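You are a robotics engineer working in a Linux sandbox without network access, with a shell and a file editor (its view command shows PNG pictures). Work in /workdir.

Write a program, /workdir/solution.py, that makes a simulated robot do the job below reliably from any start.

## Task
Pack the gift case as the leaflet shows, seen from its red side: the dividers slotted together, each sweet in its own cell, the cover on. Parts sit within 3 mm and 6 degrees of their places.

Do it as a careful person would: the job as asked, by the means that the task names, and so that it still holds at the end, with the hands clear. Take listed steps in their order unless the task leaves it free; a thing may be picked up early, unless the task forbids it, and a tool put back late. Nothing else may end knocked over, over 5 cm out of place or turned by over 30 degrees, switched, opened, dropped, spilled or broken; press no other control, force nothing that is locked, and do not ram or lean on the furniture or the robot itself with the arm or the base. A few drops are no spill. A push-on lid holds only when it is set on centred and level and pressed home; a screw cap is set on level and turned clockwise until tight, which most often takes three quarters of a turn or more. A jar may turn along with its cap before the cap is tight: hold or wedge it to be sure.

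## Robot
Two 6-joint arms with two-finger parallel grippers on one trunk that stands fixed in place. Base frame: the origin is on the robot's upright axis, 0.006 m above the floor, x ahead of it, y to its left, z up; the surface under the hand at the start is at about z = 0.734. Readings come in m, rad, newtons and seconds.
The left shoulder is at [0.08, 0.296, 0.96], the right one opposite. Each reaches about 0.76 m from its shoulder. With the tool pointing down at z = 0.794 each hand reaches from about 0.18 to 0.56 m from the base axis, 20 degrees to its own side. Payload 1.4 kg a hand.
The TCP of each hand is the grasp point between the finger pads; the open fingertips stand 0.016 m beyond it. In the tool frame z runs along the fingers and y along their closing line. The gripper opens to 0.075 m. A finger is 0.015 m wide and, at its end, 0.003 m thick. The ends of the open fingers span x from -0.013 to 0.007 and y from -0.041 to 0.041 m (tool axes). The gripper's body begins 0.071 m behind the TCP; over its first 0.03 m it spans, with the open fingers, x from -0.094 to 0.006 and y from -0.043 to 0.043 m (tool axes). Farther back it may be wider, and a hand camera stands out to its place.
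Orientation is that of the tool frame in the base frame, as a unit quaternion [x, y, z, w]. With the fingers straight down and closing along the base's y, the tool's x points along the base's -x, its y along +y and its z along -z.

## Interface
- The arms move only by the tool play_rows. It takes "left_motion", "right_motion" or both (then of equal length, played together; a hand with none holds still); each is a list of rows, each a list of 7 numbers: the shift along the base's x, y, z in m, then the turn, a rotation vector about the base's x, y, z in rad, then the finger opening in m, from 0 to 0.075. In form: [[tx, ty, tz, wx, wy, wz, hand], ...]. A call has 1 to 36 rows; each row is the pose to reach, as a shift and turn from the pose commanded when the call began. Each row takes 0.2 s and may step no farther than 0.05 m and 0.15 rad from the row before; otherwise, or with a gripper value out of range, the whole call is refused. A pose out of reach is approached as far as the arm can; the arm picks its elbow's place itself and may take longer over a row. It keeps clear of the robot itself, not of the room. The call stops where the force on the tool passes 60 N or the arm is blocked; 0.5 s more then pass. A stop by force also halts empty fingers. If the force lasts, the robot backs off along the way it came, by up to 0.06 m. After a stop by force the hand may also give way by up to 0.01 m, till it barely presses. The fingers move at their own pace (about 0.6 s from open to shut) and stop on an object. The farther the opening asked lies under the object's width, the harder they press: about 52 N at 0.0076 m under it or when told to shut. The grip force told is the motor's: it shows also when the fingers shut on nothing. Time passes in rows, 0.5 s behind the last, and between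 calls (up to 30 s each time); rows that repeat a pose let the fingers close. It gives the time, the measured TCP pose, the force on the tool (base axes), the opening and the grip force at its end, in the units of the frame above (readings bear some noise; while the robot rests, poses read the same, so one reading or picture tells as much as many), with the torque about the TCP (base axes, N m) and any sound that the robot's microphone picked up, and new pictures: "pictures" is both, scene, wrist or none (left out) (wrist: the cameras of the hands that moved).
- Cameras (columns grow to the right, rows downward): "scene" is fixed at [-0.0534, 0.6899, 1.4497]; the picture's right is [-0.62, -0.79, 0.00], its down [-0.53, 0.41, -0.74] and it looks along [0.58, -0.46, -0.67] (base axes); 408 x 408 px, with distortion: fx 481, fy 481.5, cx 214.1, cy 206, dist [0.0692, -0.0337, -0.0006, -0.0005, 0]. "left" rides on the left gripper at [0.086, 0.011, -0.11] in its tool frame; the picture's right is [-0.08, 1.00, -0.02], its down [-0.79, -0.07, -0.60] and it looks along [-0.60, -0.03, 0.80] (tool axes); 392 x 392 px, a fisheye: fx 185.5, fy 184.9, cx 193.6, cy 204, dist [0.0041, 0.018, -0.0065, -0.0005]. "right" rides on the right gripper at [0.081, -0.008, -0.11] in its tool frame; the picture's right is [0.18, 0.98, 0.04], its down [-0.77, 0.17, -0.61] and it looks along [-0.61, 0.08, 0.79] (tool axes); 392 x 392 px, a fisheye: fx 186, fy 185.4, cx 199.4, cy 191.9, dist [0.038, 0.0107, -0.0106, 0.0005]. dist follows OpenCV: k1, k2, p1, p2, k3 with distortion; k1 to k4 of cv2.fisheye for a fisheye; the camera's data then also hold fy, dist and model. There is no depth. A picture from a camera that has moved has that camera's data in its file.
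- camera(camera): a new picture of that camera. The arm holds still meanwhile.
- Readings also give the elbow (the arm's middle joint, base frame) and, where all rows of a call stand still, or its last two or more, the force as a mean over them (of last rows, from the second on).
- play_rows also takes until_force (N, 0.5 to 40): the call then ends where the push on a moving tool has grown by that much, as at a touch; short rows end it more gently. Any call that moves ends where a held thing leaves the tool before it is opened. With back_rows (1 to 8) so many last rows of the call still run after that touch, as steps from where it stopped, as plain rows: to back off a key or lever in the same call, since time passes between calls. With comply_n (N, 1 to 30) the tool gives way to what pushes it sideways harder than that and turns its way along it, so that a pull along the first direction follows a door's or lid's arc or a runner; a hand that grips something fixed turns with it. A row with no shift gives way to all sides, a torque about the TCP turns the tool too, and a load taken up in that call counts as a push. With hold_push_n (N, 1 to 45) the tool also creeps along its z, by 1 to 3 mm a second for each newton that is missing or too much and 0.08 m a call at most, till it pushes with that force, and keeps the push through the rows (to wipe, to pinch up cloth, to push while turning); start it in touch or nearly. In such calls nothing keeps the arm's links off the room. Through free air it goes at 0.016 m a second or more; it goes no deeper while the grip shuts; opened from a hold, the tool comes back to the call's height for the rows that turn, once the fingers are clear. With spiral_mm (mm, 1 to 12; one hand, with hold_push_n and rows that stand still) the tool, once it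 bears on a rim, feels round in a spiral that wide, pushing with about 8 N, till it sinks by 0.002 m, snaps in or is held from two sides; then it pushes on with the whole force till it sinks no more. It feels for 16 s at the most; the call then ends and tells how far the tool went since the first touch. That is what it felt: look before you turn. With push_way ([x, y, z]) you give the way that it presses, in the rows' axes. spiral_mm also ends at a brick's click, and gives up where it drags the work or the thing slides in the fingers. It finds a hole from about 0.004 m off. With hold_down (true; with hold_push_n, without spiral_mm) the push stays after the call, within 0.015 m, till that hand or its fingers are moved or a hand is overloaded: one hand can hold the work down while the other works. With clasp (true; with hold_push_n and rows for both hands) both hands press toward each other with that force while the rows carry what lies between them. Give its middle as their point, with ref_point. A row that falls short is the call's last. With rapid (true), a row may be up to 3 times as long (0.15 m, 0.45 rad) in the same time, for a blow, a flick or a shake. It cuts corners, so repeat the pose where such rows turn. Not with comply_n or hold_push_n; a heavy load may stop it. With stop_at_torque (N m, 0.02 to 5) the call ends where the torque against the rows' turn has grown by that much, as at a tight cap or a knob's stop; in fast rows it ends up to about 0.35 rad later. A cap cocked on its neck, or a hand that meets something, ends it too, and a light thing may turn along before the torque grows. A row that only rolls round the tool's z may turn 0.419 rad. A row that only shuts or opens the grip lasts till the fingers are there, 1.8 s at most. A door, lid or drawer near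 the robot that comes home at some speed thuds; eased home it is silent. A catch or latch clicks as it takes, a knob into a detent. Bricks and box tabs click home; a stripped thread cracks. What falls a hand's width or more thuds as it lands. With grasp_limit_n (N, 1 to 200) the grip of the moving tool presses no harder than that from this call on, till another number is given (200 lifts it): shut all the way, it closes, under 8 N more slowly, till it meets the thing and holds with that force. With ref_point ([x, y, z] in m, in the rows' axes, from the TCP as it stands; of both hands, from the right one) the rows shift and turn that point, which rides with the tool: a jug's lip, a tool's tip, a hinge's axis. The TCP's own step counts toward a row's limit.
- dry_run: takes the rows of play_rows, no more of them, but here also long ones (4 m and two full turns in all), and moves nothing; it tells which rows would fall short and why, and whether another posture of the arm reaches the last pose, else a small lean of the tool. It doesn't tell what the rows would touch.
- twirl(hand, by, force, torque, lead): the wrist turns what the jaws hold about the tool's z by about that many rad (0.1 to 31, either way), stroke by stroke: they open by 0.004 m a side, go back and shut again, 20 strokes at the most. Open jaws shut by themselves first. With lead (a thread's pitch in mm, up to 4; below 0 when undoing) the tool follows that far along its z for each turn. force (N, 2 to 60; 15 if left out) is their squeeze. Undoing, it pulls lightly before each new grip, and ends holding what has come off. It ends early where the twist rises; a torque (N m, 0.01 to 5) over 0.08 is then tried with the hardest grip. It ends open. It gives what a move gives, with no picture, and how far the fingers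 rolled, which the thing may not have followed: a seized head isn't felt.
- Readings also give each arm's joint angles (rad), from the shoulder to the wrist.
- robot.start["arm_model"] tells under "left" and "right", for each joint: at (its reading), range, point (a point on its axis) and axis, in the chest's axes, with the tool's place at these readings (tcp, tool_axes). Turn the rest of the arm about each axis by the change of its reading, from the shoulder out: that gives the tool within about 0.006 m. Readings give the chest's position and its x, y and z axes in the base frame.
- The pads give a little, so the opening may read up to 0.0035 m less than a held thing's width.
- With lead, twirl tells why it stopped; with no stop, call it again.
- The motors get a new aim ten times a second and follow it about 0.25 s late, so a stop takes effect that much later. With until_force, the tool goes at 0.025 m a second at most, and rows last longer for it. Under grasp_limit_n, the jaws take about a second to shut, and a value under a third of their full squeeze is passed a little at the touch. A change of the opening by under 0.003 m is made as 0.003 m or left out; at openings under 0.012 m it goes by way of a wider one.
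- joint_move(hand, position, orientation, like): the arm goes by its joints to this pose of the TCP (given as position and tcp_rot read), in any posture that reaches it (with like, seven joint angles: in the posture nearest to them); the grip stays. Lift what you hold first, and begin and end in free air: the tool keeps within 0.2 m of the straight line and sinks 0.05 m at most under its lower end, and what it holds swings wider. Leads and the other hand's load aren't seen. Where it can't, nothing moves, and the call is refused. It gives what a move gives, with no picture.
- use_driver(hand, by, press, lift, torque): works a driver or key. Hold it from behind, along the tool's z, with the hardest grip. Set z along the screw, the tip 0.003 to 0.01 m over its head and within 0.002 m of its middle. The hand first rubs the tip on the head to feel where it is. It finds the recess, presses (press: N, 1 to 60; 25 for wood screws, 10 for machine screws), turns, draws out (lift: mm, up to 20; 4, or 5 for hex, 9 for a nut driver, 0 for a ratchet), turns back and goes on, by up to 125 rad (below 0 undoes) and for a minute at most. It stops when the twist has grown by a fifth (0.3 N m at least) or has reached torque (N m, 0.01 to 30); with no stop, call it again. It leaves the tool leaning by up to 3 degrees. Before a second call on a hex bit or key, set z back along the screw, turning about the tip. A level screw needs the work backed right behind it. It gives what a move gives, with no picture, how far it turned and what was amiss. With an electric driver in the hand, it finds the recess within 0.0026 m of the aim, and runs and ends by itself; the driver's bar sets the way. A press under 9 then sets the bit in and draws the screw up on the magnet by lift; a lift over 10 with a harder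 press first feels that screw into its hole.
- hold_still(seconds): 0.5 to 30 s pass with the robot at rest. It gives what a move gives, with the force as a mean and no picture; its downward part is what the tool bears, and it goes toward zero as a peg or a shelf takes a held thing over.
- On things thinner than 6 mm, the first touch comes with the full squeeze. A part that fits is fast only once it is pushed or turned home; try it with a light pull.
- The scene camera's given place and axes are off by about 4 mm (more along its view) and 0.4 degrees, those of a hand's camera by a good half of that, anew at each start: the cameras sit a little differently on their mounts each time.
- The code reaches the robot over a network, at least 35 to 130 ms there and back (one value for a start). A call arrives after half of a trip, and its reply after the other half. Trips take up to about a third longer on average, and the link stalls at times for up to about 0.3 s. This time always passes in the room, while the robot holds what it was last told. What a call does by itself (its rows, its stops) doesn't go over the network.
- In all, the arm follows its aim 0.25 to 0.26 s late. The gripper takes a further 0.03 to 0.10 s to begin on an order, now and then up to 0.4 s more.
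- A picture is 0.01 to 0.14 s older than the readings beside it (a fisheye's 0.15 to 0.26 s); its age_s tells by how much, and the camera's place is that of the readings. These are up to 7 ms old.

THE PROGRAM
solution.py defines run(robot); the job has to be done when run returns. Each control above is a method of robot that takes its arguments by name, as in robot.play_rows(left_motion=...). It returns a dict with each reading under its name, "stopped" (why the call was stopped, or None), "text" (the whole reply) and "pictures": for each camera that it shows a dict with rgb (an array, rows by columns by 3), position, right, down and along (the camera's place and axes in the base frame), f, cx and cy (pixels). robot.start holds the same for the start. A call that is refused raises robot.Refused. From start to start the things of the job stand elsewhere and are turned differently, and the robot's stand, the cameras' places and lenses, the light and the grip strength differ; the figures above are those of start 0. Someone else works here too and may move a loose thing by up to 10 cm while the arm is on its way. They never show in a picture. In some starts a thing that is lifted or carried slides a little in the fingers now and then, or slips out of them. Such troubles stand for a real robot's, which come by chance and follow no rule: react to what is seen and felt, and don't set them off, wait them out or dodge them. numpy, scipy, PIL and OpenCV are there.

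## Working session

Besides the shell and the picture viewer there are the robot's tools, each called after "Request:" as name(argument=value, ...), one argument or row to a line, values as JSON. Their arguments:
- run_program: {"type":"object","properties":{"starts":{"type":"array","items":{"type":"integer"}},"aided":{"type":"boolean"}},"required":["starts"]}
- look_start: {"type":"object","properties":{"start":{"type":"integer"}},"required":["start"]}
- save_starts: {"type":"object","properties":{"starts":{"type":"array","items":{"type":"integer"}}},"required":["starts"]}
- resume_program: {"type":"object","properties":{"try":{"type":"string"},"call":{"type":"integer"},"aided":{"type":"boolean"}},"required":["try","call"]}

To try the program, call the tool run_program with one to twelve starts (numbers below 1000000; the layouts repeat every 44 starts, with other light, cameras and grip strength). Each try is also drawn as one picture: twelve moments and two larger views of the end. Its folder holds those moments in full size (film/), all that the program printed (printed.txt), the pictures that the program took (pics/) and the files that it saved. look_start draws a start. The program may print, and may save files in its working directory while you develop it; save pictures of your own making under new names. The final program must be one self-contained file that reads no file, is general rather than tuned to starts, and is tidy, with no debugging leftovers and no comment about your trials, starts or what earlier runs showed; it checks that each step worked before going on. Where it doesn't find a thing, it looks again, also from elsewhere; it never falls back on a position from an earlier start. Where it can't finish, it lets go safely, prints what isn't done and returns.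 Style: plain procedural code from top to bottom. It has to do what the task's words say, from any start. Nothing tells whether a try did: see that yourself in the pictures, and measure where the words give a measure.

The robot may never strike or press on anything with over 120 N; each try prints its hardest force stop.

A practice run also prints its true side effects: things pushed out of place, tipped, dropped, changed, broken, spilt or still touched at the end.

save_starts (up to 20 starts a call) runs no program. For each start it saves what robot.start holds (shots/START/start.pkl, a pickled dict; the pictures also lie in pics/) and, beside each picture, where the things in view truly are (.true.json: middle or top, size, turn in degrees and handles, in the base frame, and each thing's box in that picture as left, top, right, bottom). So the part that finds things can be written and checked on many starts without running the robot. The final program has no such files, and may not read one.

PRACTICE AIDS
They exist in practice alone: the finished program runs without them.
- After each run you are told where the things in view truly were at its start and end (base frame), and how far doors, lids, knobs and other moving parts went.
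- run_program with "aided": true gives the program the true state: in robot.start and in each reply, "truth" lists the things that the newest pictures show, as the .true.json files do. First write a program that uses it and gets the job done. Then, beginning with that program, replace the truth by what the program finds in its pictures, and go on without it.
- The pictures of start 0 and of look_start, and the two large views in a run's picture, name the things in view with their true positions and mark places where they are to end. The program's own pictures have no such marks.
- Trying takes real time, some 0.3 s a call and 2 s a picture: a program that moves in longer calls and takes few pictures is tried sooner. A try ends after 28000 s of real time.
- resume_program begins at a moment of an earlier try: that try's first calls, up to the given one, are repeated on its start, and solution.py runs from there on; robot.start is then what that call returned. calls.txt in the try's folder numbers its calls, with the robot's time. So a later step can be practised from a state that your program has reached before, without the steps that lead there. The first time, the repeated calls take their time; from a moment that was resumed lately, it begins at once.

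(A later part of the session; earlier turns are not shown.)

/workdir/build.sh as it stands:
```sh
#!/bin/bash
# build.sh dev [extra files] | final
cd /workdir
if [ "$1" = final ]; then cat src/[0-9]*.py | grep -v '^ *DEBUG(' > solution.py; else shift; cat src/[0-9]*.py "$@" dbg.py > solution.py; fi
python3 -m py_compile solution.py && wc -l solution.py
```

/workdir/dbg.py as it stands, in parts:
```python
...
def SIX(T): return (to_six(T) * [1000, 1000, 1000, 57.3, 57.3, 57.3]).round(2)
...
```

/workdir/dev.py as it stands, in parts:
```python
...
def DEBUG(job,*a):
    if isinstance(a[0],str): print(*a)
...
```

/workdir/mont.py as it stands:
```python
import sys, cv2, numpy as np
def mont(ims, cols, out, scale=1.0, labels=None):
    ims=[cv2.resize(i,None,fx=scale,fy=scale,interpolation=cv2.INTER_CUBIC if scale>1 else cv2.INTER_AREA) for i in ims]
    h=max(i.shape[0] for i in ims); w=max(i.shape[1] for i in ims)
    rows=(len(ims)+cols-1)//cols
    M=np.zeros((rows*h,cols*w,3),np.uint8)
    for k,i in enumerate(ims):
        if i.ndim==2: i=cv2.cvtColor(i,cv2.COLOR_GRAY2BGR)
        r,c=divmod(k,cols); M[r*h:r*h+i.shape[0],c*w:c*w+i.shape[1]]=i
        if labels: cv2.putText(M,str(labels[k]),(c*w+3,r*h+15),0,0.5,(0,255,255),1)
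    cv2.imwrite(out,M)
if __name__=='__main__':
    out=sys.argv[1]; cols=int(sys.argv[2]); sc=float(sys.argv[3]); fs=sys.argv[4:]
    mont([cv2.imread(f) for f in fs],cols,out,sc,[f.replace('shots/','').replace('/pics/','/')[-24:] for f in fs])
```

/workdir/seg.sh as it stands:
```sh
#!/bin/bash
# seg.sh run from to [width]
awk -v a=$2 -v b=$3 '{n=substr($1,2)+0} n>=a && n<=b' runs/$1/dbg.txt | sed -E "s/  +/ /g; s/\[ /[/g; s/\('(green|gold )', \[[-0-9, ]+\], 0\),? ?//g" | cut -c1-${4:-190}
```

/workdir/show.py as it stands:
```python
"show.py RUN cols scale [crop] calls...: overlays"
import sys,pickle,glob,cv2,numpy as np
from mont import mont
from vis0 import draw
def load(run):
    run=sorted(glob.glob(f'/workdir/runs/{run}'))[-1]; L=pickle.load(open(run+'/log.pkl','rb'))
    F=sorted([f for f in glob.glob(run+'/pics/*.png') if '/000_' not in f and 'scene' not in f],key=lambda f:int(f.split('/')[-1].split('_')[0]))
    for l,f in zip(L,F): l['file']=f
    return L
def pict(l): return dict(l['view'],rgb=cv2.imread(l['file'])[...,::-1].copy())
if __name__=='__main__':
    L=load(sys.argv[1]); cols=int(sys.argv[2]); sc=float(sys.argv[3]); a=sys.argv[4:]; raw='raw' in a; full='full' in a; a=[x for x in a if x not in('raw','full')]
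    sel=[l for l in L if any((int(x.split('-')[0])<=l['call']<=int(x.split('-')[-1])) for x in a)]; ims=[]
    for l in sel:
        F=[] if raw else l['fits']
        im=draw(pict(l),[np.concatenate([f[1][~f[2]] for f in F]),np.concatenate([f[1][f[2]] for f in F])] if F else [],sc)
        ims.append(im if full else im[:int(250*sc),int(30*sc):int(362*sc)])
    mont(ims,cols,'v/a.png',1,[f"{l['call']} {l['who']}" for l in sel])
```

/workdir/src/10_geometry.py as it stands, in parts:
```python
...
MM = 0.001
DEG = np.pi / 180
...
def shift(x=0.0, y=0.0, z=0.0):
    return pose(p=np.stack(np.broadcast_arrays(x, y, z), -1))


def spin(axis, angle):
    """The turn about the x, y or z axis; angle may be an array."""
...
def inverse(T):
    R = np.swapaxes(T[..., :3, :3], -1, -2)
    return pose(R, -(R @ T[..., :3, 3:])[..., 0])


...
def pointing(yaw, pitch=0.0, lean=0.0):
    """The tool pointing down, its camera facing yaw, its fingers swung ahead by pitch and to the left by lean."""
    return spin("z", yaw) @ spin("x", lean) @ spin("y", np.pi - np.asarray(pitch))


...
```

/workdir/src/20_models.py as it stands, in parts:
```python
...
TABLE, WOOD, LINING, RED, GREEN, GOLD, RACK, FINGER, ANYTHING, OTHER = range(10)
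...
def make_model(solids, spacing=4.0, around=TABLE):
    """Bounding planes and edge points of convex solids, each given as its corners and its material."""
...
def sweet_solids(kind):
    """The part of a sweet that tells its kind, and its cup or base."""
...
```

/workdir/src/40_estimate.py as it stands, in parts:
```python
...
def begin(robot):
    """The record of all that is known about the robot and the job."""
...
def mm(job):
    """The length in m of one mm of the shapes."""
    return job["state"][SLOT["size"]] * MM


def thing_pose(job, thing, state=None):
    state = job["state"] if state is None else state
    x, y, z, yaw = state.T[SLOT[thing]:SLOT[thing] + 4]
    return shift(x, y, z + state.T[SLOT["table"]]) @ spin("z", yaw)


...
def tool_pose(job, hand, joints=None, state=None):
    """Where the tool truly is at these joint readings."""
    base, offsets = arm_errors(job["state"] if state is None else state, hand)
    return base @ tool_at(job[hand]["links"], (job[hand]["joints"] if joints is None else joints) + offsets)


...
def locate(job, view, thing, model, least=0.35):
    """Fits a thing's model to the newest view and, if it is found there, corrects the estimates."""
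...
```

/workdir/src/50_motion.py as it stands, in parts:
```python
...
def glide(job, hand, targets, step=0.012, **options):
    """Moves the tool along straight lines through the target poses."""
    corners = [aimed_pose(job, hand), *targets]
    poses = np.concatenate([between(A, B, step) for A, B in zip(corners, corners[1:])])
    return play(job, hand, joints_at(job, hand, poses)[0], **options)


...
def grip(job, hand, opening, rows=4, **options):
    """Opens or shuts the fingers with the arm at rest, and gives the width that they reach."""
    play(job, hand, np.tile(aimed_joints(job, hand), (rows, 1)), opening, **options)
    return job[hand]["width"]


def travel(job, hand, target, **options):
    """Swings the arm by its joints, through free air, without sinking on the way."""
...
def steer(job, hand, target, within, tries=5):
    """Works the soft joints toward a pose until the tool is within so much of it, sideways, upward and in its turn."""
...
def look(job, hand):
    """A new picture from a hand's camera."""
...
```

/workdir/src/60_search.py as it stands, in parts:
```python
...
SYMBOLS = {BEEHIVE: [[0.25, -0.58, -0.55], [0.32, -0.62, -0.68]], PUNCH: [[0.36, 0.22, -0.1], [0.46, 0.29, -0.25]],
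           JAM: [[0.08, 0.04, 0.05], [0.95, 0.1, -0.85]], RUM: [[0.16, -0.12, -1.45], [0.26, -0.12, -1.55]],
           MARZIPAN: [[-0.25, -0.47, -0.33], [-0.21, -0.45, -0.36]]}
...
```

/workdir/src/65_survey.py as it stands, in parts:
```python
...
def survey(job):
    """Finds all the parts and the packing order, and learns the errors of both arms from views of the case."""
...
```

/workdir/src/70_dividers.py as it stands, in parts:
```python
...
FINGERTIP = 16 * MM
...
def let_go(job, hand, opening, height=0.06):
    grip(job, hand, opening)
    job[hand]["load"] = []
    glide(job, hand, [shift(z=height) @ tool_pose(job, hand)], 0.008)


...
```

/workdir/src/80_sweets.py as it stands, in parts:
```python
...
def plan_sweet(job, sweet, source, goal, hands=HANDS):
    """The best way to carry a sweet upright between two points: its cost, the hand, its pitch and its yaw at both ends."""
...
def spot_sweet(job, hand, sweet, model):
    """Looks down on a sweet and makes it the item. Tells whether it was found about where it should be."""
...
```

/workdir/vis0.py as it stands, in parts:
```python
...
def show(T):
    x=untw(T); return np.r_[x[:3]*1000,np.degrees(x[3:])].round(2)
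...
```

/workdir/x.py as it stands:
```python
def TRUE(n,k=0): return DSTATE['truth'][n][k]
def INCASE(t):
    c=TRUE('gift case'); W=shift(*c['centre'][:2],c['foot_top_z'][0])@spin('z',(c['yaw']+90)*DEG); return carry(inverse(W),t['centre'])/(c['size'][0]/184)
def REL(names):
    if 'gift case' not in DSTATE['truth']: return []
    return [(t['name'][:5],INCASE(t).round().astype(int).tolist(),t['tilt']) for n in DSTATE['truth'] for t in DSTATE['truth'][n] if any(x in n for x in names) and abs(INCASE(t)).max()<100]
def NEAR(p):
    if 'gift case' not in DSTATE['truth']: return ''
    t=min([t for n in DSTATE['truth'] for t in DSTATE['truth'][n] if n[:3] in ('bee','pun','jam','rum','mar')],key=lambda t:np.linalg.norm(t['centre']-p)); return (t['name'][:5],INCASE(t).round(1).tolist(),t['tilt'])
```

```bash
cd /workdir && f() { ./seg.sh $1 $2 $3 | grep -v '] sweet' | sed -E 's/<(take|put)_sweet//'; }; f 014_start30 190 190 | grep plan; f 014_start30 209 214; f 014_start24 501 501 | grep plan;  f 014_start24 519 523; f 014_start20 278 293 | tail -22
```

```text
[190] plan right 3.594 [32. 39.83 -5.17] [0. 0. 0.]
[209] mv r glide [598.2 -82.8 764.2] lag [0.6 0.6 4.8] [0 -5 -10 14 -2 -1] F [0.0, -0.4, -0.5] w 0.0336 6.5 
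[210] mv r steer [598.2 -82.9 760.4] lag [1.4 0.5 4.9] [-1 -3 -15 16 -4 -2] F [0.2, 0.2, 1.2] w 0.0336 7 
[211] mv r steer [597.5 -83.2 758. ] lag [1.3 0.3 3.4] [-2 -2 -10 9 -6 -3] F [1.1, 0.1, 0.4] w 0.0336 7.3 
[211] now [0.11 -0.15 -0.31 0.08 -0. 0.09]
[212] mv r grip<let_go [598.2 -83.4 758.4] lag [1.8 0.5 3.9] [-1 -6 -2 -1 -4 -6] F [2.2, 1.2, 0.4] w 0.0395 0.2 
[213] mv r glide<let_go [597. -84.2 812.5] lag [-1.1 -1.1 -6.1] [-1 13 -4 3 0 -1] F [0.7, -0.3, -0.3] w 0.0397 0 
[214] mv r travel<look_at [607.7 -78. 840.7] lag [1.4 0.7 4.2] [-1 -8 3 -5 -3 3] F [-0.2, -0.2, 0.8] w 0.0397 0.1 
[501] plan left 1.518 [24. -21.69 -51.69] [0. 0. 0.]
[519] mv l glide [408.7 -121.7 766.9] lag [1. -0.8 4. ] [-1 -2 -12 13 -2 -4] F [0.1, 0.2, 0.5] w 0.0362 6.1 
[520] mv l steer [407.6 -120.7 762.9] lag [0.9 -0.3 3.1] [-2 -5 -2 4 -4 -6] F [0.0, -0.8, 1.6] w 0.0362 6 
[520] now [-0.25 0.36 0.89 -0.07 -0.13 -0.15]
[521] mv l grip<let_go [408.4 -121.3 762.5] lag [2.5 -0.3 2.8] [-3 -7 5 -9 -1 -6] F [1.0, -1.6, 0.3] w 0.0413 0.1 
[522] mv l glide<let_go [407.7 -121. 815.9] lag [0.6 1.2 -6.5] [-2 9 7 -11 1 -2] F [1.2, 0.2, -0.5] w 0.0413 0.1 
[523] mv l travel<look_at [413.5 -130.5 839.7] lag [2.2 1.3 4. ] [-4 -18 22 -16 -2 -11] F [-1.3, 1.9, 1.0] w 0.0413 0.1 
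[278] fit case 0.75 628 [1.57 0.06 2.04 0.21 -0.22 -0.26]
[278] fit item 0.89 37 [0.63 1.16 0.08 -0. -0. 0.02]
[278] result (2, 1) 11 [62.5 -7.1 5.8] 8.772 ('punch', [62.4, -7.5, 19.4], 0)
[278] plan right 3.776 [20. 0.27 0.27] [0. 0. 0.]
[279] mv r travel [528.1 -64.8 812.2] lag [-1.5 1.1 -2.9] [2 8 -4 4 -2 0] F [-0.5, 0.0, -0.1] w 0.0375 0 
[280] mv r glide [529. -64.6 791.9] lag [0.2 0.7 3.5] [-1 -11 7 -3 -5 0] F [5.1, 2.7, 0.9] w 0.0375 0.1 
[281] fit item 0.91 33 [-0.67 2.71 -0.16 0.16 0.01 0.16]
[282] mv r steer [530.1 -66. 787.5] lag [1.1 0.8 5.2] [-1 -17 12 -9 -6 -2] F [0.8, -0.1, 0.7] w 0.0375 0 
[283] mv r steer [529.2 -65.5 783.1] lag [1.2 0.4 3.6] [-3 -4 -6 5 -9 -2] F [0.0, -1.3, 0.6] w 0.0375 0.1 
[284] mv r glide [530.8 -64.5 765.9] lag [1.9 0.2 9.7] [-2 -14 -13 20 -3 -3] F [0.2, 0.1, 1.6] w 0.0375 0.1 
[285] fit item 0.35 31 [-0.64 1.33 -0.33 0.05 0.04 0.1 ]
[286] mv r steer [526.9 -65.1 749.9] lag [0.4 -0.8 3. ] [-2 -8 3 2 0 -3] F [-6.5, -4.0, 1.0] w 0.0375 0 
[287] mv r steer [528.8 -64.2 751.4] lag [1.1 -0.6 1. ] [-2 -4 4 -5 -1 -4] F [-1.3, -0.2, 0.1] w 0.0375 0.1 
[288] mv r steer [528.4 -64.4 751.8] lag [0.8 -0.2 -0.9] [-1 -1 6 -10 -1 -5] F [0.8, 0.3, 0.2] w 0.0375 0.2 
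[289] mv r steer [526.6 -65. 751.2] lag [-1. -0.6 -3.4] [-1 1 11 -11 -2 0] F [-0.5, 0.2, 0.2] w 0.0375 0 
[290] mv r steer [528.7 -64. 754.3] lag [-0.6 0.1 -2.6] [0 7 -3 1 -1 4] F [-0.9, -0.4, -0.9] w 0.0375 0 
[291] mv r grip [527.3 -65.5 754.6] lag [-1.9 -1.5 -2.2] [0 2 5 2 3 0] F [-0.1, -0.8, 0.6] w 0.0311 2.7 
[292] mv r glide [527. -65.8 778.2] lag [-1.4 -1.4 -5.9] [1 10 5 -5 5 -1] F [-0.2, -0.7, -0.6] w 0.028 4 
[293] mv r glide [526.8 -65.8 797.7] lag [-1.8 -0.9 -6.4] [1 10 5 -5 4 -1] F [-0.7, -0.3, -1.2] w 0.028 4 
```

```bash
cd /workdir && cat > x2.py <<'E'
def run(robot):
    job = begin(robot); survey(job)
    for kind in SYMBOLS:
        model = make_model(sweet_solids(kind), 3, ANYTHING)
        sweet = min([s for s in job["sweets"] if s["kind"] == kind], key=lambda s: s["point"][0])
        hand = "left"
        for tip in (7, 10, 13, 16, 19):
            if not (spot_sweet(job, hand, sweet, model) or spot_sweet(job, hand, sweet, model)): continue
            _, _, pitch, yaw, _ = plan_sweet(job, sweet, sweet["point"], sweet["point"], [hand]); pitch = max(pitch, 24 * DEG)
            def grasp(height): return shift(z=height) @ thing_pose(job, "item") @ spin("z", yaw) @ shift(z=tip * mm(job) + 2 * MM) @ pointing(0, pitch) @ shift(z=2 * MM - FINGERTIP)
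            travel(job, hand, grasp(0.04), opening=0.048)
            locate(job, look(job, hand), "item", model)
            glide(job, hand, [grasp(0)], 0.004); steer(job, hand, grasp(0), (1.2 * MM, 0.7 * MM, 1 * DEG))
            look(job, hand); a = NEAR(sweet["point"]); off = SIX(inverse(grasp(0)) @ tool_pose(job, hand))[:3]
            w = grip(job, hand, 0, 8, grasp_limit_n=2); f = DTXT[-1].split(" w ")[1]
            glide(job, hand, [grasp(0.03)], 0.004); look(job, hand); b = NEAR(sweet["point"]); f2 = DTXT[-1].split(" w ")[1]
            DEBUG(job, "result", kind, tip, round(pitch / DEG), off, round(w / mm(job), 1), f, f2, np.subtract(b[1], a[1]), b[2])
            glide(job, hand, [grasp(-0.002)], 0.004); let_go(job, hand, 0.048)
E
./build.sh dev x.py x2.py; ./seg.sh 014_start7 51 90 | grep -v 'mv l steer' | grep -v 'work_in<' | cut -c1-140
```

```text
1631 solution.py
[52] now [-5.47 0.68 -0.12 12.31 24.79]
[53] now [0. 0. 0. 16.4 27.4] [0. 2. 0.67 0. 0. ] [4.04 -3.26 -3.8 16.4 25.15]
[54] now [0.5 0. 0. 16.4 19.4] [0 0 2 0 0] [4.67 -2.43 -3.74 18.91 21.43]
[55] now [0. 0. 0. 16.4 27.4] [0. 3. 1. 0. 0.] [4.25 -1.78 -2.58 16.48 24.15]
[56] now [0.5 0. 0. 16.4 19.4] [0 0 3 0 0] [6.86 11.17 8.54 8.01 7.08]
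[56] result True [('green', [22, 2, 23], 3)]
[57] now [6.86 11.17 8.54 8.01 7.08] [0 0 0 0 0] [5.78 12.11 9.68 7.61 8.6 ]
[58] mv l grip<let_go [598.9 113.5 770.1] lag [-1.3 -0.8 -0.8] [0 5 -7 9 -6 0] F [-1.1, 0.2, 0.3] w 0.0137 0.1 
[59] mv l glide<let_go [599. 113.3 829.4] lag [0.2 0.1 -0.7] [0 2 0 -1 0 0] F [7.3, -0.6, -1.0] w 0.0137 0 
[60] mv l travel<look_at [591.5 86. 821.7] lag [1. 0.3 1.9] [-2 2 -11 7 -4 -4] F [-2.2, 1.5, -0.6] w 0.0137 0.1 
[61] fit case 0.88 365 [0.2 1.51 -0.19 0.09 0.05 0.12]
[61] fit held 0.34 282 [-0.36 0.24 -4.09 1.96 -4.37 -0.04]
[61] inspect 0.3404 [-0.36 0.24 -4.09 1.95 -4.35 -0.04] [('green', [22, 2, 24], 2)]
[61] plan left 8.487 [-9.18 0. 25.34 0. 145.01 0. ] [180. 0. 180. 5.]
[62] mv l travel<look_at [455.6 -140.2 837.6] lag [1.2 1.6 -3.8] [-3 13 -13 10 2 2] F [-3.5, 3.7, -0.8] w 0.0137 0.1 
[63] find rack 0.8171 0.4892 -0.158 0.3142
[63] fit rack 0.84 68 [-5.52 4.72 1.59 -0.28 -0.07 -0.8 ]
[63] slots {1: 4, 2: 5, 3: 5}
[63] plan left 8.474 [-9.18 0. 25.34 0. 145.01 0. ] [180. 0. 180. 5.]
[64] mv l travel<take_divider [462.7 -153.5 828.2] lag [0.1 -1. 2.4] [2 1 -11 8 3 3] F [-0.2, 0.4, 0.2] w 0.0198 0.1 
[65] fit rack 0.88 353 [0.7 -0.63 0.25 -0.07 -0.01 -0.28]
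[66] mv l glide<take_divider [464.7 -151.1 787.6] lag [-0.2 -0.7 2.2] [2 -3 -3 5 5 0] F [1.1, -0.8, -0.1] w 0.0198 0.1 
[67] fit rack 0.91 355 [-0.07 0.3 -0.85 -0.02 0.09 -0.09]
[68] mv l glide<take_divider [465. -151.1 769.3] lag [0. -0.8 4.2] [2 -10 4 0 4 0] F [-0.3, -0.3, 0.5] w 0.0198 0.1 
[70] mv l grip<take_divider [465.7 -151.3 766.1] lag [0.8 -1.7 4.4] [1 -7 -1 0 1 0] F [1.3, -1.1, 2.0] w 0.0027 51.8 
[71] fit rack 0.88 327 [-0.02 -0.49 0.04 -0.17 0.1 -0.1 ]
[72] mv l glide<take_divider [464.3 -149.5 771.8] lag [-0.6 0.6 -5. ] [0 14 -11 7 1 0] F [-1.7, 0.6, -1.2] w 0.0027 52.2 
[73] mv l glide<take_divider [462.9 -148.7 818.5] lag [-2.2 1.3 -6.4] [1 5 12 -5 0 -2] F [1.0, -0.9, -0.6] w 0.0027 52.3 
[74] mv l travel<insert_divider [612.6 105.1 830.3] lag [1.5 -2. 5. ] [6 -1 -18 7 12 7] F [-1.0, 0.7, 0.8] w 0.0027 51.4 
[75] mv l glide<insert_divider [609.8 107.3 800.5] lag [-0.9 -0.1 -0.9] [3 2 -2 4 8 6] F [0.9, 0.1, -0.3] w 0.0027 51.8 
[76] fit held 0.81 115 [0.37 -0.4 0.02 -0.14 -0.13 -0.19]
[76] fit case 0.85 437 [2.28 0.92 0.11 0.05 -0.24 0. ]
[76] try
[77] now [-5. 0. 0. 25.45 37.45] [0 0 0 0 0] [-4.86 1.02 2.2 22.81 32.71]
[79] now [-4.69 -0.06 0.06 17.33 29.27]
[80] now [0. 0. 0. 16.45 27.45] [0. 2. 0.67 0. 0. ] [1.21 -2.88 -3.21 18.75 28.9 ]
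[81] now [0.5 0. 0. 16.45 19.45] [0 0 2 0 0] [3.22 -1.23 -1.74 16.54 19.83]
[81] result True [('green', [20, 2, 20], 3), ('green', [29, -2, 35], 5)]
[82] now [3.22 -1.23 -1.74 16.54 19.83] [0 0 0 0 0] [1.07 -3.58 -3.4 20.29 24.66]
[83] mv l grip<let_go [614.6 109.5 787.1] lag [1.8 -2.1 3.9] [1 12 -37 21 -5 -4] F [0.7, -0.6, 1.2] w 0.0137 0 
[84] mv l glide<let_go [596. 112.2 821.5] lag [1.8 -2.1 5. ] [3 41 -103 51 1 -1] F [0.4, -0.6, 0.3] w 0.0137 0 
[85] mv l travel<look_at [592. 86.1 818.7] lag [0.6 0.9 -0.4] [-4 7 -13 8 -8 -4] F [2.9, -0.1, 0.1] w 0.0137 0.1 
[86] fit case 0.85 362 [-0.19 1.53 0.06 0.09 0.11 0.2 ]
[86] fit held 0.37 281 [-2.17 1.07 -11.62 3.34 1.78 0.06]
[86] inspect 0.3701 [-2.17 1.07 -11.62 3.32 1.77 0.06] [('green', [20, 2, 20], 3), ('green', [30, -3, 26], 14)]
[86] STEP green divider
[86] plan left 1.5 [-9.18 0. 25.39 0. 145.01 0. ] [180. 0. 180. 0.]
[87] mv l travel<look_at [456.3 -140.5 835.5] lag [-0. 1.9 -5.1] [0 8 2 1 10 4] F [2.0, -1.6, 0.4] w 0.0137 0.1 
[88] find rack 0.8969 0.4869 -0.1587 0.3142
[88] fit rack 0.9 67 [-2.03 3.74 1.06 -0.19 -0.06 -0.8 ]
[88] slots {2: 5, 3: 5}
[88] plan left 1.5 [-9.18 0. 25.4 0. 145.01 0. ] [180. 0. 180. 0.]
[89] mv l travel<look_at [455.7 -142.3 836.2] lag [-0.4 2.1 -4.4] [-1 5 5 1 4 5] F [-2.8, 4.7, -0.7] w 0.0137 0.1 
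[90] find rack 0.8946 0.4877 -0.1595 0.3142
[90] fit rack 0.91 66 [-0.8 4.57 0.77 -0.18 -0.01 -0.73]
[90] slots {2: 5, 3: 5}
[90] plan left 1.5 [-9.18 0. 25.4 0. 145.01 0. ] [180. 0. 180. 0.]
```

Request:
run_program(
  starts=[20,21],
  aided=true,
)

```text
start 20: the program ran to its end; ended at 646 s after 376 calls; force stops 0; side effects: none; picture: runs/015_start20/film.png
truly, at the start (base frame, m): green divider middle [0.353, -0.297, 0.745], turned -89.0 degrees; gold divider middle [0.409, -0.296, 0.745], turned -89.0 degrees; green divider middle [0.381, -0.296, 0.745], turned -89.0 degrees; gold divider middle [0.437, -0.295, 0.745], turned -89.0 degrees; beehive sweet middle [0.554, 0.279, 0.749], turned -80.0 degrees; punch cake middle [0.497, 0.173, 0.747], turned 172.0 degrees; jam biscuit middle [0.402, 0.307, 0.745], turned -15.0 degrees; rum ball middle [0.546, 0.204, 0.748], turned 143.0 degrees; marzipan dome middle [0.456, 0.315, 0.748], turned 38.0 degrees; punch cake middle [0.452, 0.236, 0.747], turned -47.0 degrees; jam biscuit middle [0.395, 0.198, 0.745], turned 105.0 degrees; rum ball middle [0.391, 0.246, 0.748], turned -149.0 degrees; beehive sweet middle [0.45, 0.165, 0.749], turned -13.0 degrees; clear cover middle [0.553, -0.323, 0.752], turned -92.0 degrees; gift case middle [0.466, -0.061, 0.743], turned -90.0 degrees; divider rack middle [0.395, -0.296, 0.736], turned -89.0 degrees
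truly, at the end (base frame, m): green divider middle [0.353, -0.297, 0.745], turned -89.0 degrees; gold divider middle [0.409, -0.296, 0.745], turned -89.0 degrees; green divider middle [0.381, -0.296, 0.745], turned -89.0 degrees; gold divider middle [0.437, -0.295, 0.745], turned -89.0 degrees; beehive sweet middle [0.556, 0.278, 0.749], turned -80.0 degrees; punch cake middle [0.499, 0.172, 0.747], turned 173.0 degrees; jam biscuit middle [0.404, 0.306, 0.745], turned -14.0 degrees; rum ball middle [0.548, 0.204, 0.748], turned 143.0 degrees; marzipan dome middle [0.507, 0.268, 0.748], turned 39.0 degrees; punch cake middle [0.459, 0.237, 0.747], turned -47.0 degrees; jam biscuit middle [0.407, 0.196, 0.745], turned 107.0 degrees; rum ball middle [0.423, 0.263, 0.748], turned -148.0 degrees; beehive sweet middle [0.458, 0.169, 0.749], turned -15.0 degrees; clear cover middle [0.553, -0.323, 0.752], turned -92.0 degrees; sweets tray middle [0.469, 0.24, 0.735], turned -99.0 degrees; leaflet middle [0.765, 0.152, 0.86], turned -98.0 degrees

start 21: the program ran to its end; ended at 623 s after 373 calls; force stops 0; side effects: sweet linzer broken; picture: runs/015_start21/film.png
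truly, at the start (base frame, m): green divider middle [0.329, -0.286, 0.766], turned -84.0 degrees; gold divider middle [0.393, -0.279, 0.766], turned -84.0 degrees; green divider middle [0.361, -0.283, 0.766], turned -84.0 degrees; gold divider middle [0.425, -0.275, 0.766], turned -84.0 degrees; beehive sweet middle [0.419, 0.187, 0.768], turned -148.0 degrees; punch cake middle [0.468, 0.263, 0.767], turned -16.0 degrees; jam biscuit middle [0.412, 0.253, 0.765], turned -116.0 degrees; rum ball middle [0.488, 0.314, 0.768], turned -87.0 degrees; marzipan dome middle [0.363, 0.299, 0.767], turned -127.0 degrees; punch cake middle [0.34, 0.222, 0.767], turned 39.0 degrees; jam biscuit middle [0.349, 0.159, 0.765], turned 104.0 degrees; rum ball middle [0.463, 0.158, 0.768], turned -111.0 degrees; beehive sweet middle [0.413, 0.307, 0.768], turned -80.0 degrees; clear cover middle [0.592, -0.333, 0.774], turned -94.0 degrees; divider rack middle [0.377, -0.281, 0.755], turned -84.0 degrees; gift case middle [0.51, -0.027, 0.763], turned -90.0 degrees
truly, at the end (base frame, m): green divider middle [0.329, -0.286, 0.766], turned -84.0 degrees; gold divider middle [0.393, -0.279, 0.766], turned -84.0 degrees; green divider middle [0.361, -0.283, 0.766], turned -84.0 degrees; gold divider middle [0.425, -0.275, 0.766], turned -84.0 degrees; beehive sweet middle [0.425, 0.187, 0.768], turned -147.0 degrees; punch cake middle [0.467, 0.211, 0.767], turned -15.0 degrees; jam biscuit middle [0.416, 0.253, 0.765], turned -115.0 degrees; rum ball middle [0.491, 0.316, 0.768], turned -86.0 degrees; marzipan dome middle [0.401, 0.307, 0.767], turned -128.0 degrees; punch cake middle [0.371, 0.239, 0.767], turned 45.0 degrees; jam biscuit middle [0.36, 0.158, 0.765], turned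 110.0 degrees; rum ball middle [0.513, 0.166, 0.768], turned -110.0 degrees; beehive sweet middle [0.438, 0.31, 0.768], turned -79.0 degrees; clear cover middle [0.592, -0.333, 0.774], turned -94.0 degrees; sweets tray middle [0.421, 0.246, 0.752], turned -90.0 degrees; divider rack middle [0.377, -0.281, 0.755], turned -84.0 degrees
```

```bash
cd /workdir && grep -h result runs/015_*/dbg.txt | sed -E 's/  +/ /g; s/\[ /[/g; s/result //'; grep -h 'grip<take_sweet' runs/014_*/dbg.txt | sed -E 's/.* w //' | tr '\n' ';'
```

```text
[44] 10 7 24 [-0.12 0.27 0.75] 35 0.0322 5.5 0.0322 6 [-3.2 3.2 26.9] 1
[57] 10 10 24 [0.91 -0.04 -0.22] 35.3 0.0325 2 0.0325 2 [-1.1 1.1 29.1] 0
[74] 10 13 24 [1.19 -0.8 1.37] 34.3 0.0316 4.9 0.0316 4.8 [-1.1 2.2 28. ] 0
[91] 10 16 24 [1.9 0.35 1.12] 33.1 0.0305 3.7 0.0305 3.9 [-1.1 1.1 28. ] 2
[104] 10 19 24 [0.44 0.34 -0. ] 28.5 0.0263 5.1 0.0165 0 stopped in row 6 (left hand): the held thing left the tool; the commanded pose is now the measured one stopped in row 6 (left hand): the held thing left the tool; the commanded pose is now the measured one [-2.1 2.2 0. ] 0
[118] 11 7 24 [-0.13 0.1 -0.42] 31.3 0.0288 2.3 0.0288 1.7 [-2.2 1.1 26.9] 1
[131] 11 10 24 [-0.82 0.18 -0.33] 30.7 0.0283 1.8 0.0283 2 [-2.2 0. 28. ] 1
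[144] 11 13 24 [-0.12 -0.24 -0.18] 31.2 0.0288 1.3 0.0288 0.8 [-3.2 1.1 28. ] 1
[157] 11 16 24 [0.63 0.79 0.08] 30.4 0.028 1.5 0.028 2 [-3.2 0. 29. ] 0
[171] 11 19 24 [-0.24 -0. -0.26] 28 0.0258 2.4 0.0258 2 [-2.2 1. 29. ] 0
[184] 12 7 24 [0.76 -0.65 0.21] 34 0.0314 3.7 0.0314 4.2 [-1.1 0. 30.2] 1
[199] 12 10 24 [-0.54 0.27 0.01] 32.8 0.0302 4.8 0.0302 4.5 [-2.1 2.2 30.2] 1
[212] 12 13 24 [-0.04 -0.16 -0.48] 32.8 0.0302 4.6 0.0302 5 [-1.1 1.1 30.2] 0
[225] 12 16 24 [0.96 -0.44 0.24] 32.2 0.0297 3.4 0.0297 3.5 [-1.1 1. 29.1] 0
[238] 12 19 24 [0.73 0.52 -0.33] 31.9 0.0294 2.5 0.0294 2 [-2.2 2.1 29.1] 0
[251] 13 7 24 [-0.06 0.07 -0.51] 35 0.0322 5.7 0.0322 5.9 [-4.3 2.1 30.1] 1
[264] 13 10 24 [0.54 -0.71 -0.43] 35.3 0.0325 2 0.0325 1.5 [-2.1 1.1 30.1] 0
[277] 13 13 24 [-0.73 -0.14 -0.02] 35 0.0322 2.8 0.0322 2.4 [-3.2 2.2 29. ] 0
[290] 13 16 24 [-0.03 -0.3 -0.29] 34.3 0.0316 5.5 0.0316 5 [-2.2 2.1 30.1] 0
[303] 13 19 24 [-0.54 -0.38 -0.4 ] 30.1 0.0277 3.3 0.0171 0 stopped in row 4 (left hand): the held thing left the tool; the commanded pose is now the measured one stopped in row 4 (left hand): the held thing left the tool; the commanded pose is now the measured one [2.2 -1. 0. ] 0
[318] 14 7 24 [-0.23 -0.1 0.78] 0 0 15.9 0 16.1 [0. 0. 0.] 0
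[333] 14 10 24 [-0.36 -0.06 -0.52] 30.1 0.0277 4.8 0.0277 5.1 [-3.2 0. 27.9] 1
[347] 14 13 24 [-0.2 0.8 0.15] 31.6 0.0291 1.2 0.0291 2.1 [-3.2 2.1 26.9] 1
[360] 14 16 24 [0.16 -0.65 0.16] 31.9 0.0294 1.3 0.0294 1.1 [-2.2 2.1 27.9] 1
[373] 14 19 24 [0.61 -0.88 -0.53] 28.9 0.0266 1.7 0.0266 1.9 [-3.2 1.1 26.9] 0
[42] 10 7 24 [-0.65 0.17 0.05] 34.8 0.0371 6 0.0371 6.1 [-46.7 -7.5 -1. ] 0
[55] 10 10 24 [-0.73 0.06 -0.04] 34.4 0.0367 6.2 0.0367 5.4 [-46.7 -8.4 -1. ] 0
[68] 10 13 24 [0.16 0.14 0.19] 34.2 0.0364 5.5 0.0364 5.6 [-47.6 -8.4 -1. ] 0
[81] 10 16 24 [0.34 0. 0.29] 34.2 0.0364 5.6 0.0364 6.6 [-47.6 -8.4 -1. ] 0
[94] 10 19 24 [-0.71 -0.23 -0.07] 27.1 0.0289 2.6 0 44.6 stopped in row 4 (left hand): the held thing left the tool; the commanded pose is now the measured one stopped in row 4 (left hand): the held thing left the tool; the commanded pose is now the measured one [5.6 0. 0. ] 0
[108] 11 7 24 [-0.39 0.3 -0.53] 30.3 0.0323 1.8 0.0323 2.1 [-1.8 0. 26.2] 0
[121] 11 10 24 [0.64 -0.17 -0.38] 30 0.032 2.3 0.032 2.4 [-1. 0. 25.3] 0
[134] 11 13 24 [-0.82 0.12 -0.34] 30.3 0.0323 1.6 0.0323 2.2 [-2.8 1. 25.3] 1
[147] 11 16 24 [-0.27 0.17 0.25] 26.9 0.0286 2.9 0.0286 3 [1.8 1. 23.4] 1
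[160] 11 19 24 [-0.81 0.19 0.15] 28.1 0.0299 1.8 0 21.5 stopped in row 4 (left hand): the held thing left the tool; the commanded pose is now the measured one stopped in row 4 (left hand): the held thing left the tool; the commanded pose is now the measured one [3.7 0. 0. ] 0
[178] 12 7 24 [0.9 0.28 0.71] 34.8 0.0371 5.1 0.0371 5.5 [-1.8 1.9 24.3] 0
[191] 12 10 24 [-0.32 -0.41 -0.53] 34.5 0.0367 5.2 0.0367 5.7 [-1.9 1.9 25.2] 0
[204] 12 13 24 [0.05 -0.63 0.09] 33.8 0.036 5.1 0.036 5 [-1.9 1. 24.3] 0
[217] 12 16 24 [0.42 0.33 0.14] 33.5 0.0357 4.7 0.0357 4.1 [-0.9 1. 26.1] 0
[230] 12 19 24 [0.21 0.03 -0.28] 30 0.032 5.7 0.032 6.5 [-1.9 1.9 24.3] 1
[245] 13 7 24 [0.16 0.14 0.64] 34.8 0.0371 3.9 0.0371 4.4 [-41.1 27.1 0. ] 0
[259] 13 10 24 [0.21 -0.21 0.3 ] 34.4 0.0367 6.5 0.0367 6.6 [-42. 27.1 0. ] 0
[272] 13 13 24 [0.92 -0.57 0.02] 34.2 0.0364 5.7 0.0364 6.6 [-43. 27.1 0. ] 0
[286] 13 16 24 [0.4 0.76 0.08] 33.8 0.036 3.5 0.0051 0 stopped in row 5 (left hand): the held thing left the tool; the commanded pose is now the measured one stopped in row 5 (left hand): the held thing left the tool; the commanded pose is now the measured one [8.4 -4.7 0. ] 0
[304] 13 19 24 [0.46 -0.11 0.35] 31.2 0.0333 1.6 0.0065 0 stopped in row 4 (left hand): the held thing left the tool; the commanded pose is now the measured one stopped in row 4 (left hand): the held thing left the tool; the commanded pose is now the measured one [13. -0.9 0. ] 0
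[318] 14 7 24 [-0.21 0.55 0.25] 33.2 0.0354 1.8 0.0354 1.8 [-2.8 0. 26.2] 0
[331] 14 10 24 [-0.96 0.33 -0.25] 33.2 0.0354 2 0.0357 1.4 [-2.8 0.9 25.3] 1
[344] 14 13 24 [-0.07 0.24 -0.47] 32.8 0.035 1.7 0.035 2.3 [-1.8 1. 26.2] 0
[357] 14 16 24 [-0.5 0.73 -0.12] 33.2 0.0354 2 0.0354 1.7 [-3.7 0.9 25.3] 0
[370] 14 19 24 [0.72 0.29 0.13] 0 0 3.5 0 3.1 [30.8 4.7 0. ] 0
0.0322 4.2 ;0.0316 7 ;0.0322 3.1 ;0.0277 2.9 ;0.0249 2.5 ;0.0378 0 ;0.0244 2.4 ;0.0375 0.1 ;0.0311 2.7 ;0.03 4.7 ;0.0258 4.2 ;0.0252 3.9 ;0.0322 2.2 ;0.0272 3.6 ;0.0241 4.2 ;0.0381 0.1 ;0.0255 2.3 ;0.0297 5.9 ;0.0291 7.3 ;0.0365 2.8 ;0.0307 4.1 ;0.0317 3.4 ;0.0317 3.4 ;0.0358 5.9 ;0.0304 4.3 ;0.0314 2.8 ;0.0349 3.6 ;0.0355 2.3 ;0.0365 6.3 ;0.0362 6.5 ;0.0362 5.6 ;0.0362 5.3 ;0.0365 6.1 ;0.0358 7 ;0.0358 5.5 ;0.0352 5.7 ;0.034 4.2 ;0.0283 5.1 ;0.0336 6.6 ;0.0288 5.4 ;0.029 4.5 ;0.0321 5.3 ;0.034 7.5 ;0.0338 6.2 ;0.0344 2.9 ;0.0336 3.8 ;0.0332 7.1 ;
```

```bash
cd /workdir && ./seg.sh 015_start21 176 236 | grep ' mv ' | awk '{print $1,$4,$(NF-1),$NF}' | sed 's/<run//' | awk '$4>0.5' | tr '\n' ';'; echo; ./seg.sh 015_start20 184 244 | grep ' mv ' | awk '{print $1,$4,$(NF-1),$NF}' | sed 's/<run//' | awk '$4>0.5' | tr '\n' ';'; echo; for s in 20 21; do ./seg.sh 015_start$s 30 400 | grep ' mv ' | awk '$(NF-1)>0.015 && $NF+0>7 {print $1,$4,$(NF-1),$NF}' | tr '\n' ';'; done; cat runs/015_start21/printed.txt; ls runs/015_start21; ./seg.sh 015_start20 309 318 | grep -v '] sweet 1[0-3]'
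```

```text
[176] grip 0.0371 5.1;[177] glide 0.0371 5.5;[179] glide 0.0371 4.4;[189] grip 0.0367 5.2;[190] glide 0.0367 5.7;[192] glide 0.0367 5.2;[202] grip 0.036 5.1;[203] glide 0.036 5;[205] glide 0.036 5.4;[215] grip 0.0357 4.7;[216] glide 0.0357 4.1;[218] glide 0.0357 4.1;[228] grip 0.032 5.7;[229] glide 0.032 6.5;[231] glide 0.032 6.1;
[185] glide 0.0314 3.8;[197] grip 0.0302 4.8;[198] glide 0.0302 4.5;[200] glide 0.0302 4.4;[210] grip 0.0302 4.6;[211] glide 0.0302 5;[213] glide 0.0302 4.9;[223] grip 0.0297 3.4;[224] glide 0.0297 3.5;[226] glide 0.0297 3.8;[236] grip 0.0294 2.5;[237] glide 0.0294 2;[239] glide 0.0294 2.1;
calls.txt
dbg.txt
film
film.png
log.pkl
mov.pkl
pics
printed.txt
solution.py
[309] sweet 14 0.9491 [0. 0.]
[309] fit item 1 46 [-1.28 -0.35 -0.43 -0.01 0.05 0.01]
[310] mv l travel<run [451.3 319. 794.7] lag [-0.8 -1. -1.6] [4 9 -10 14 4 3] F [1.1, 0.0, -0.7] w 0.0476 0.1 
[311] fit item 0 36 [0.06 -0.01 0.04 0. -0.01 -0. ]
[312] mv l glide<run [453.3 319.7 759.5] lag [1. -0. 3.1] [1 -8 -1 5 3 1] F [-0.1, 0.1, 0.0] w 0.0476 0 
[313] mv l steer<run [451.4 319.6 755.2] lag [-0. -0.2 1.2] [3 -4 0 4 5 2] F [-0.8, -0.2, 0.6] w 0.0476 0 
[314] mv l steer<run [452.8 319.6 755.8] lag [0.7 -0.2 0.9] [3 -3 1 -2 5 3] F [0.1, 1.1, -0.2] w 0.0476 0 
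[316] mv l grip<run [452.1 319.5 755.6] lag [0. -0.3 0.7] [1 -3 2 -1 0 -1] F [0.1, 0.0, 0.2] w 0 15.9 
[317] mv l glide<run [450.7 319.3 783. ] lag [-1.5 -0.4 -3.5] [-1 8 4 -6 -4 -3] F [-0.4, -0.9, -0.7] w 0 16.1 
[318] result 14 7 24 [-0.23 -0.1 0.78] 0 0 15.9 0 16.1 [0. 0. 0.] 0
```

```bash
cd /workdir && python3 - <<'E'
import show
L=show.load('015_start21'); last=None
print([t for t in L[-1]['truth'] if t['name'].startswith('jam')])
for l in L:
    s=sorted([(t['centre'],t['size'],t['tilt']) for t in l['truth'] if t['name'].startswith('jam')])
    if s!=last and len(s)==2: print(l['call'],s); last=s
E
grep -i -E 'sound|crack|click|thud' runs/015_*/dbg.txt runs/014_*/dbg.txt | cut -c1-250 | head; python3 show.py 015_start21 4 1.5 raw 170 227 230 240; grep -c . runs/015_start21/calls.txt; sed -n 228,229p runs/015_start21/calls.txt | cut -c1-300
```

```text
[{'name': 'jam biscuit', 'centre': [0.416, 0.253, 0.765], 'size': [0.038, 0.038, 0.025], 'yaw': -115.0, 'tilt': 0, 'foot_top_z': [0.752, 0.777]}, {'name': 'jam biscuit', 'centre': [0.36, 0.158, 0.765], 'size': [0.038, 0.038, 0.025], 'yaw': 110.0, 'tilt': 0, 'foot_top_z': [0.752, 0.777]}]
4 [([0.349, 0.159, 0.765], [0.038, 0.038, 0.025], 0), ([0.412, 0.253, 0.765], [0.038, 0.038, 0.025], 0)]
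178 [([0.347, 0.161, 0.791], [0.038, 0.038, 0.025], 0), ([0.412, 0.253, 0.765], [0.038, 0.038, 0.025], 0)]
183 [([0.35, 0.159, 0.765], [0.038, 0.038, 0.025], 0), ([0.412, 0.253, 0.765], [0.038, 0.038, 0.025], 0)]
191 [([0.348, 0.161, 0.792], [0.038, 0.038, 0.025], 0), ([0.412, 0.253, 0.765], [0.038, 0.038, 0.025], 0)]
196 [([0.351, 0.159, 0.765], [0.038, 0.038, 0.025], 0), ([0.412, 0.253, 0.765], [0.038, 0.038, 0.025], 0)]
204 [([0.349, 0.16, 0.791], [0.038, 0.038, 0.025], 0), ([0.412, 0.253, 0.765], [0.038, 0.038, 0.025], 0)]
209 [([0.352, 0.159, 0.765], [0.038, 0.038, 0.025], 0), ([0.412, 0.253, 0.765], [0.038, 0.038, 0.025], 0)]
217 [([0.351, 0.16, 0.793], [0.038, 0.038, 0.025], 0), ([0.412, 0.253, 0.765], [0.038, 0.038, 0.025], 0)]
222 [([0.353, 0.159, 0.765], [0.038, 0.038, 0.025], 0), ([0.412, 0.253, 0.765], [0.038, 0.038, 0.025], 0)]
230 [([0.351, 0.161, 0.791], [0.038, 0.038, 0.025], 1), ([0.412, 0.253, 0.765], [0.038, 0.038, 0.025], 0)]
235 [([0.355, 0.159, 0.765], [0.038, 0.038, 0.025], 0), ([0.412, 0.253, 0.765], [0.038, 0.038, 0.025], 0)]
304 [([0.355, 0.158, 0.765], [0.038, 0.038, 0.025], 0), ([0.412, 0.252, 0.765], [0.038, 0.038, 0.025], 0)]
310 [([0.36, 0.158, 0.765], [0.038, 0.038, 0.025], 0), ([0.416, 0.253, 0.765], [0.038, 0.038, 0.025], 0)]
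373
228 394.3 s play_rows
229 396.6 s play_rows
```

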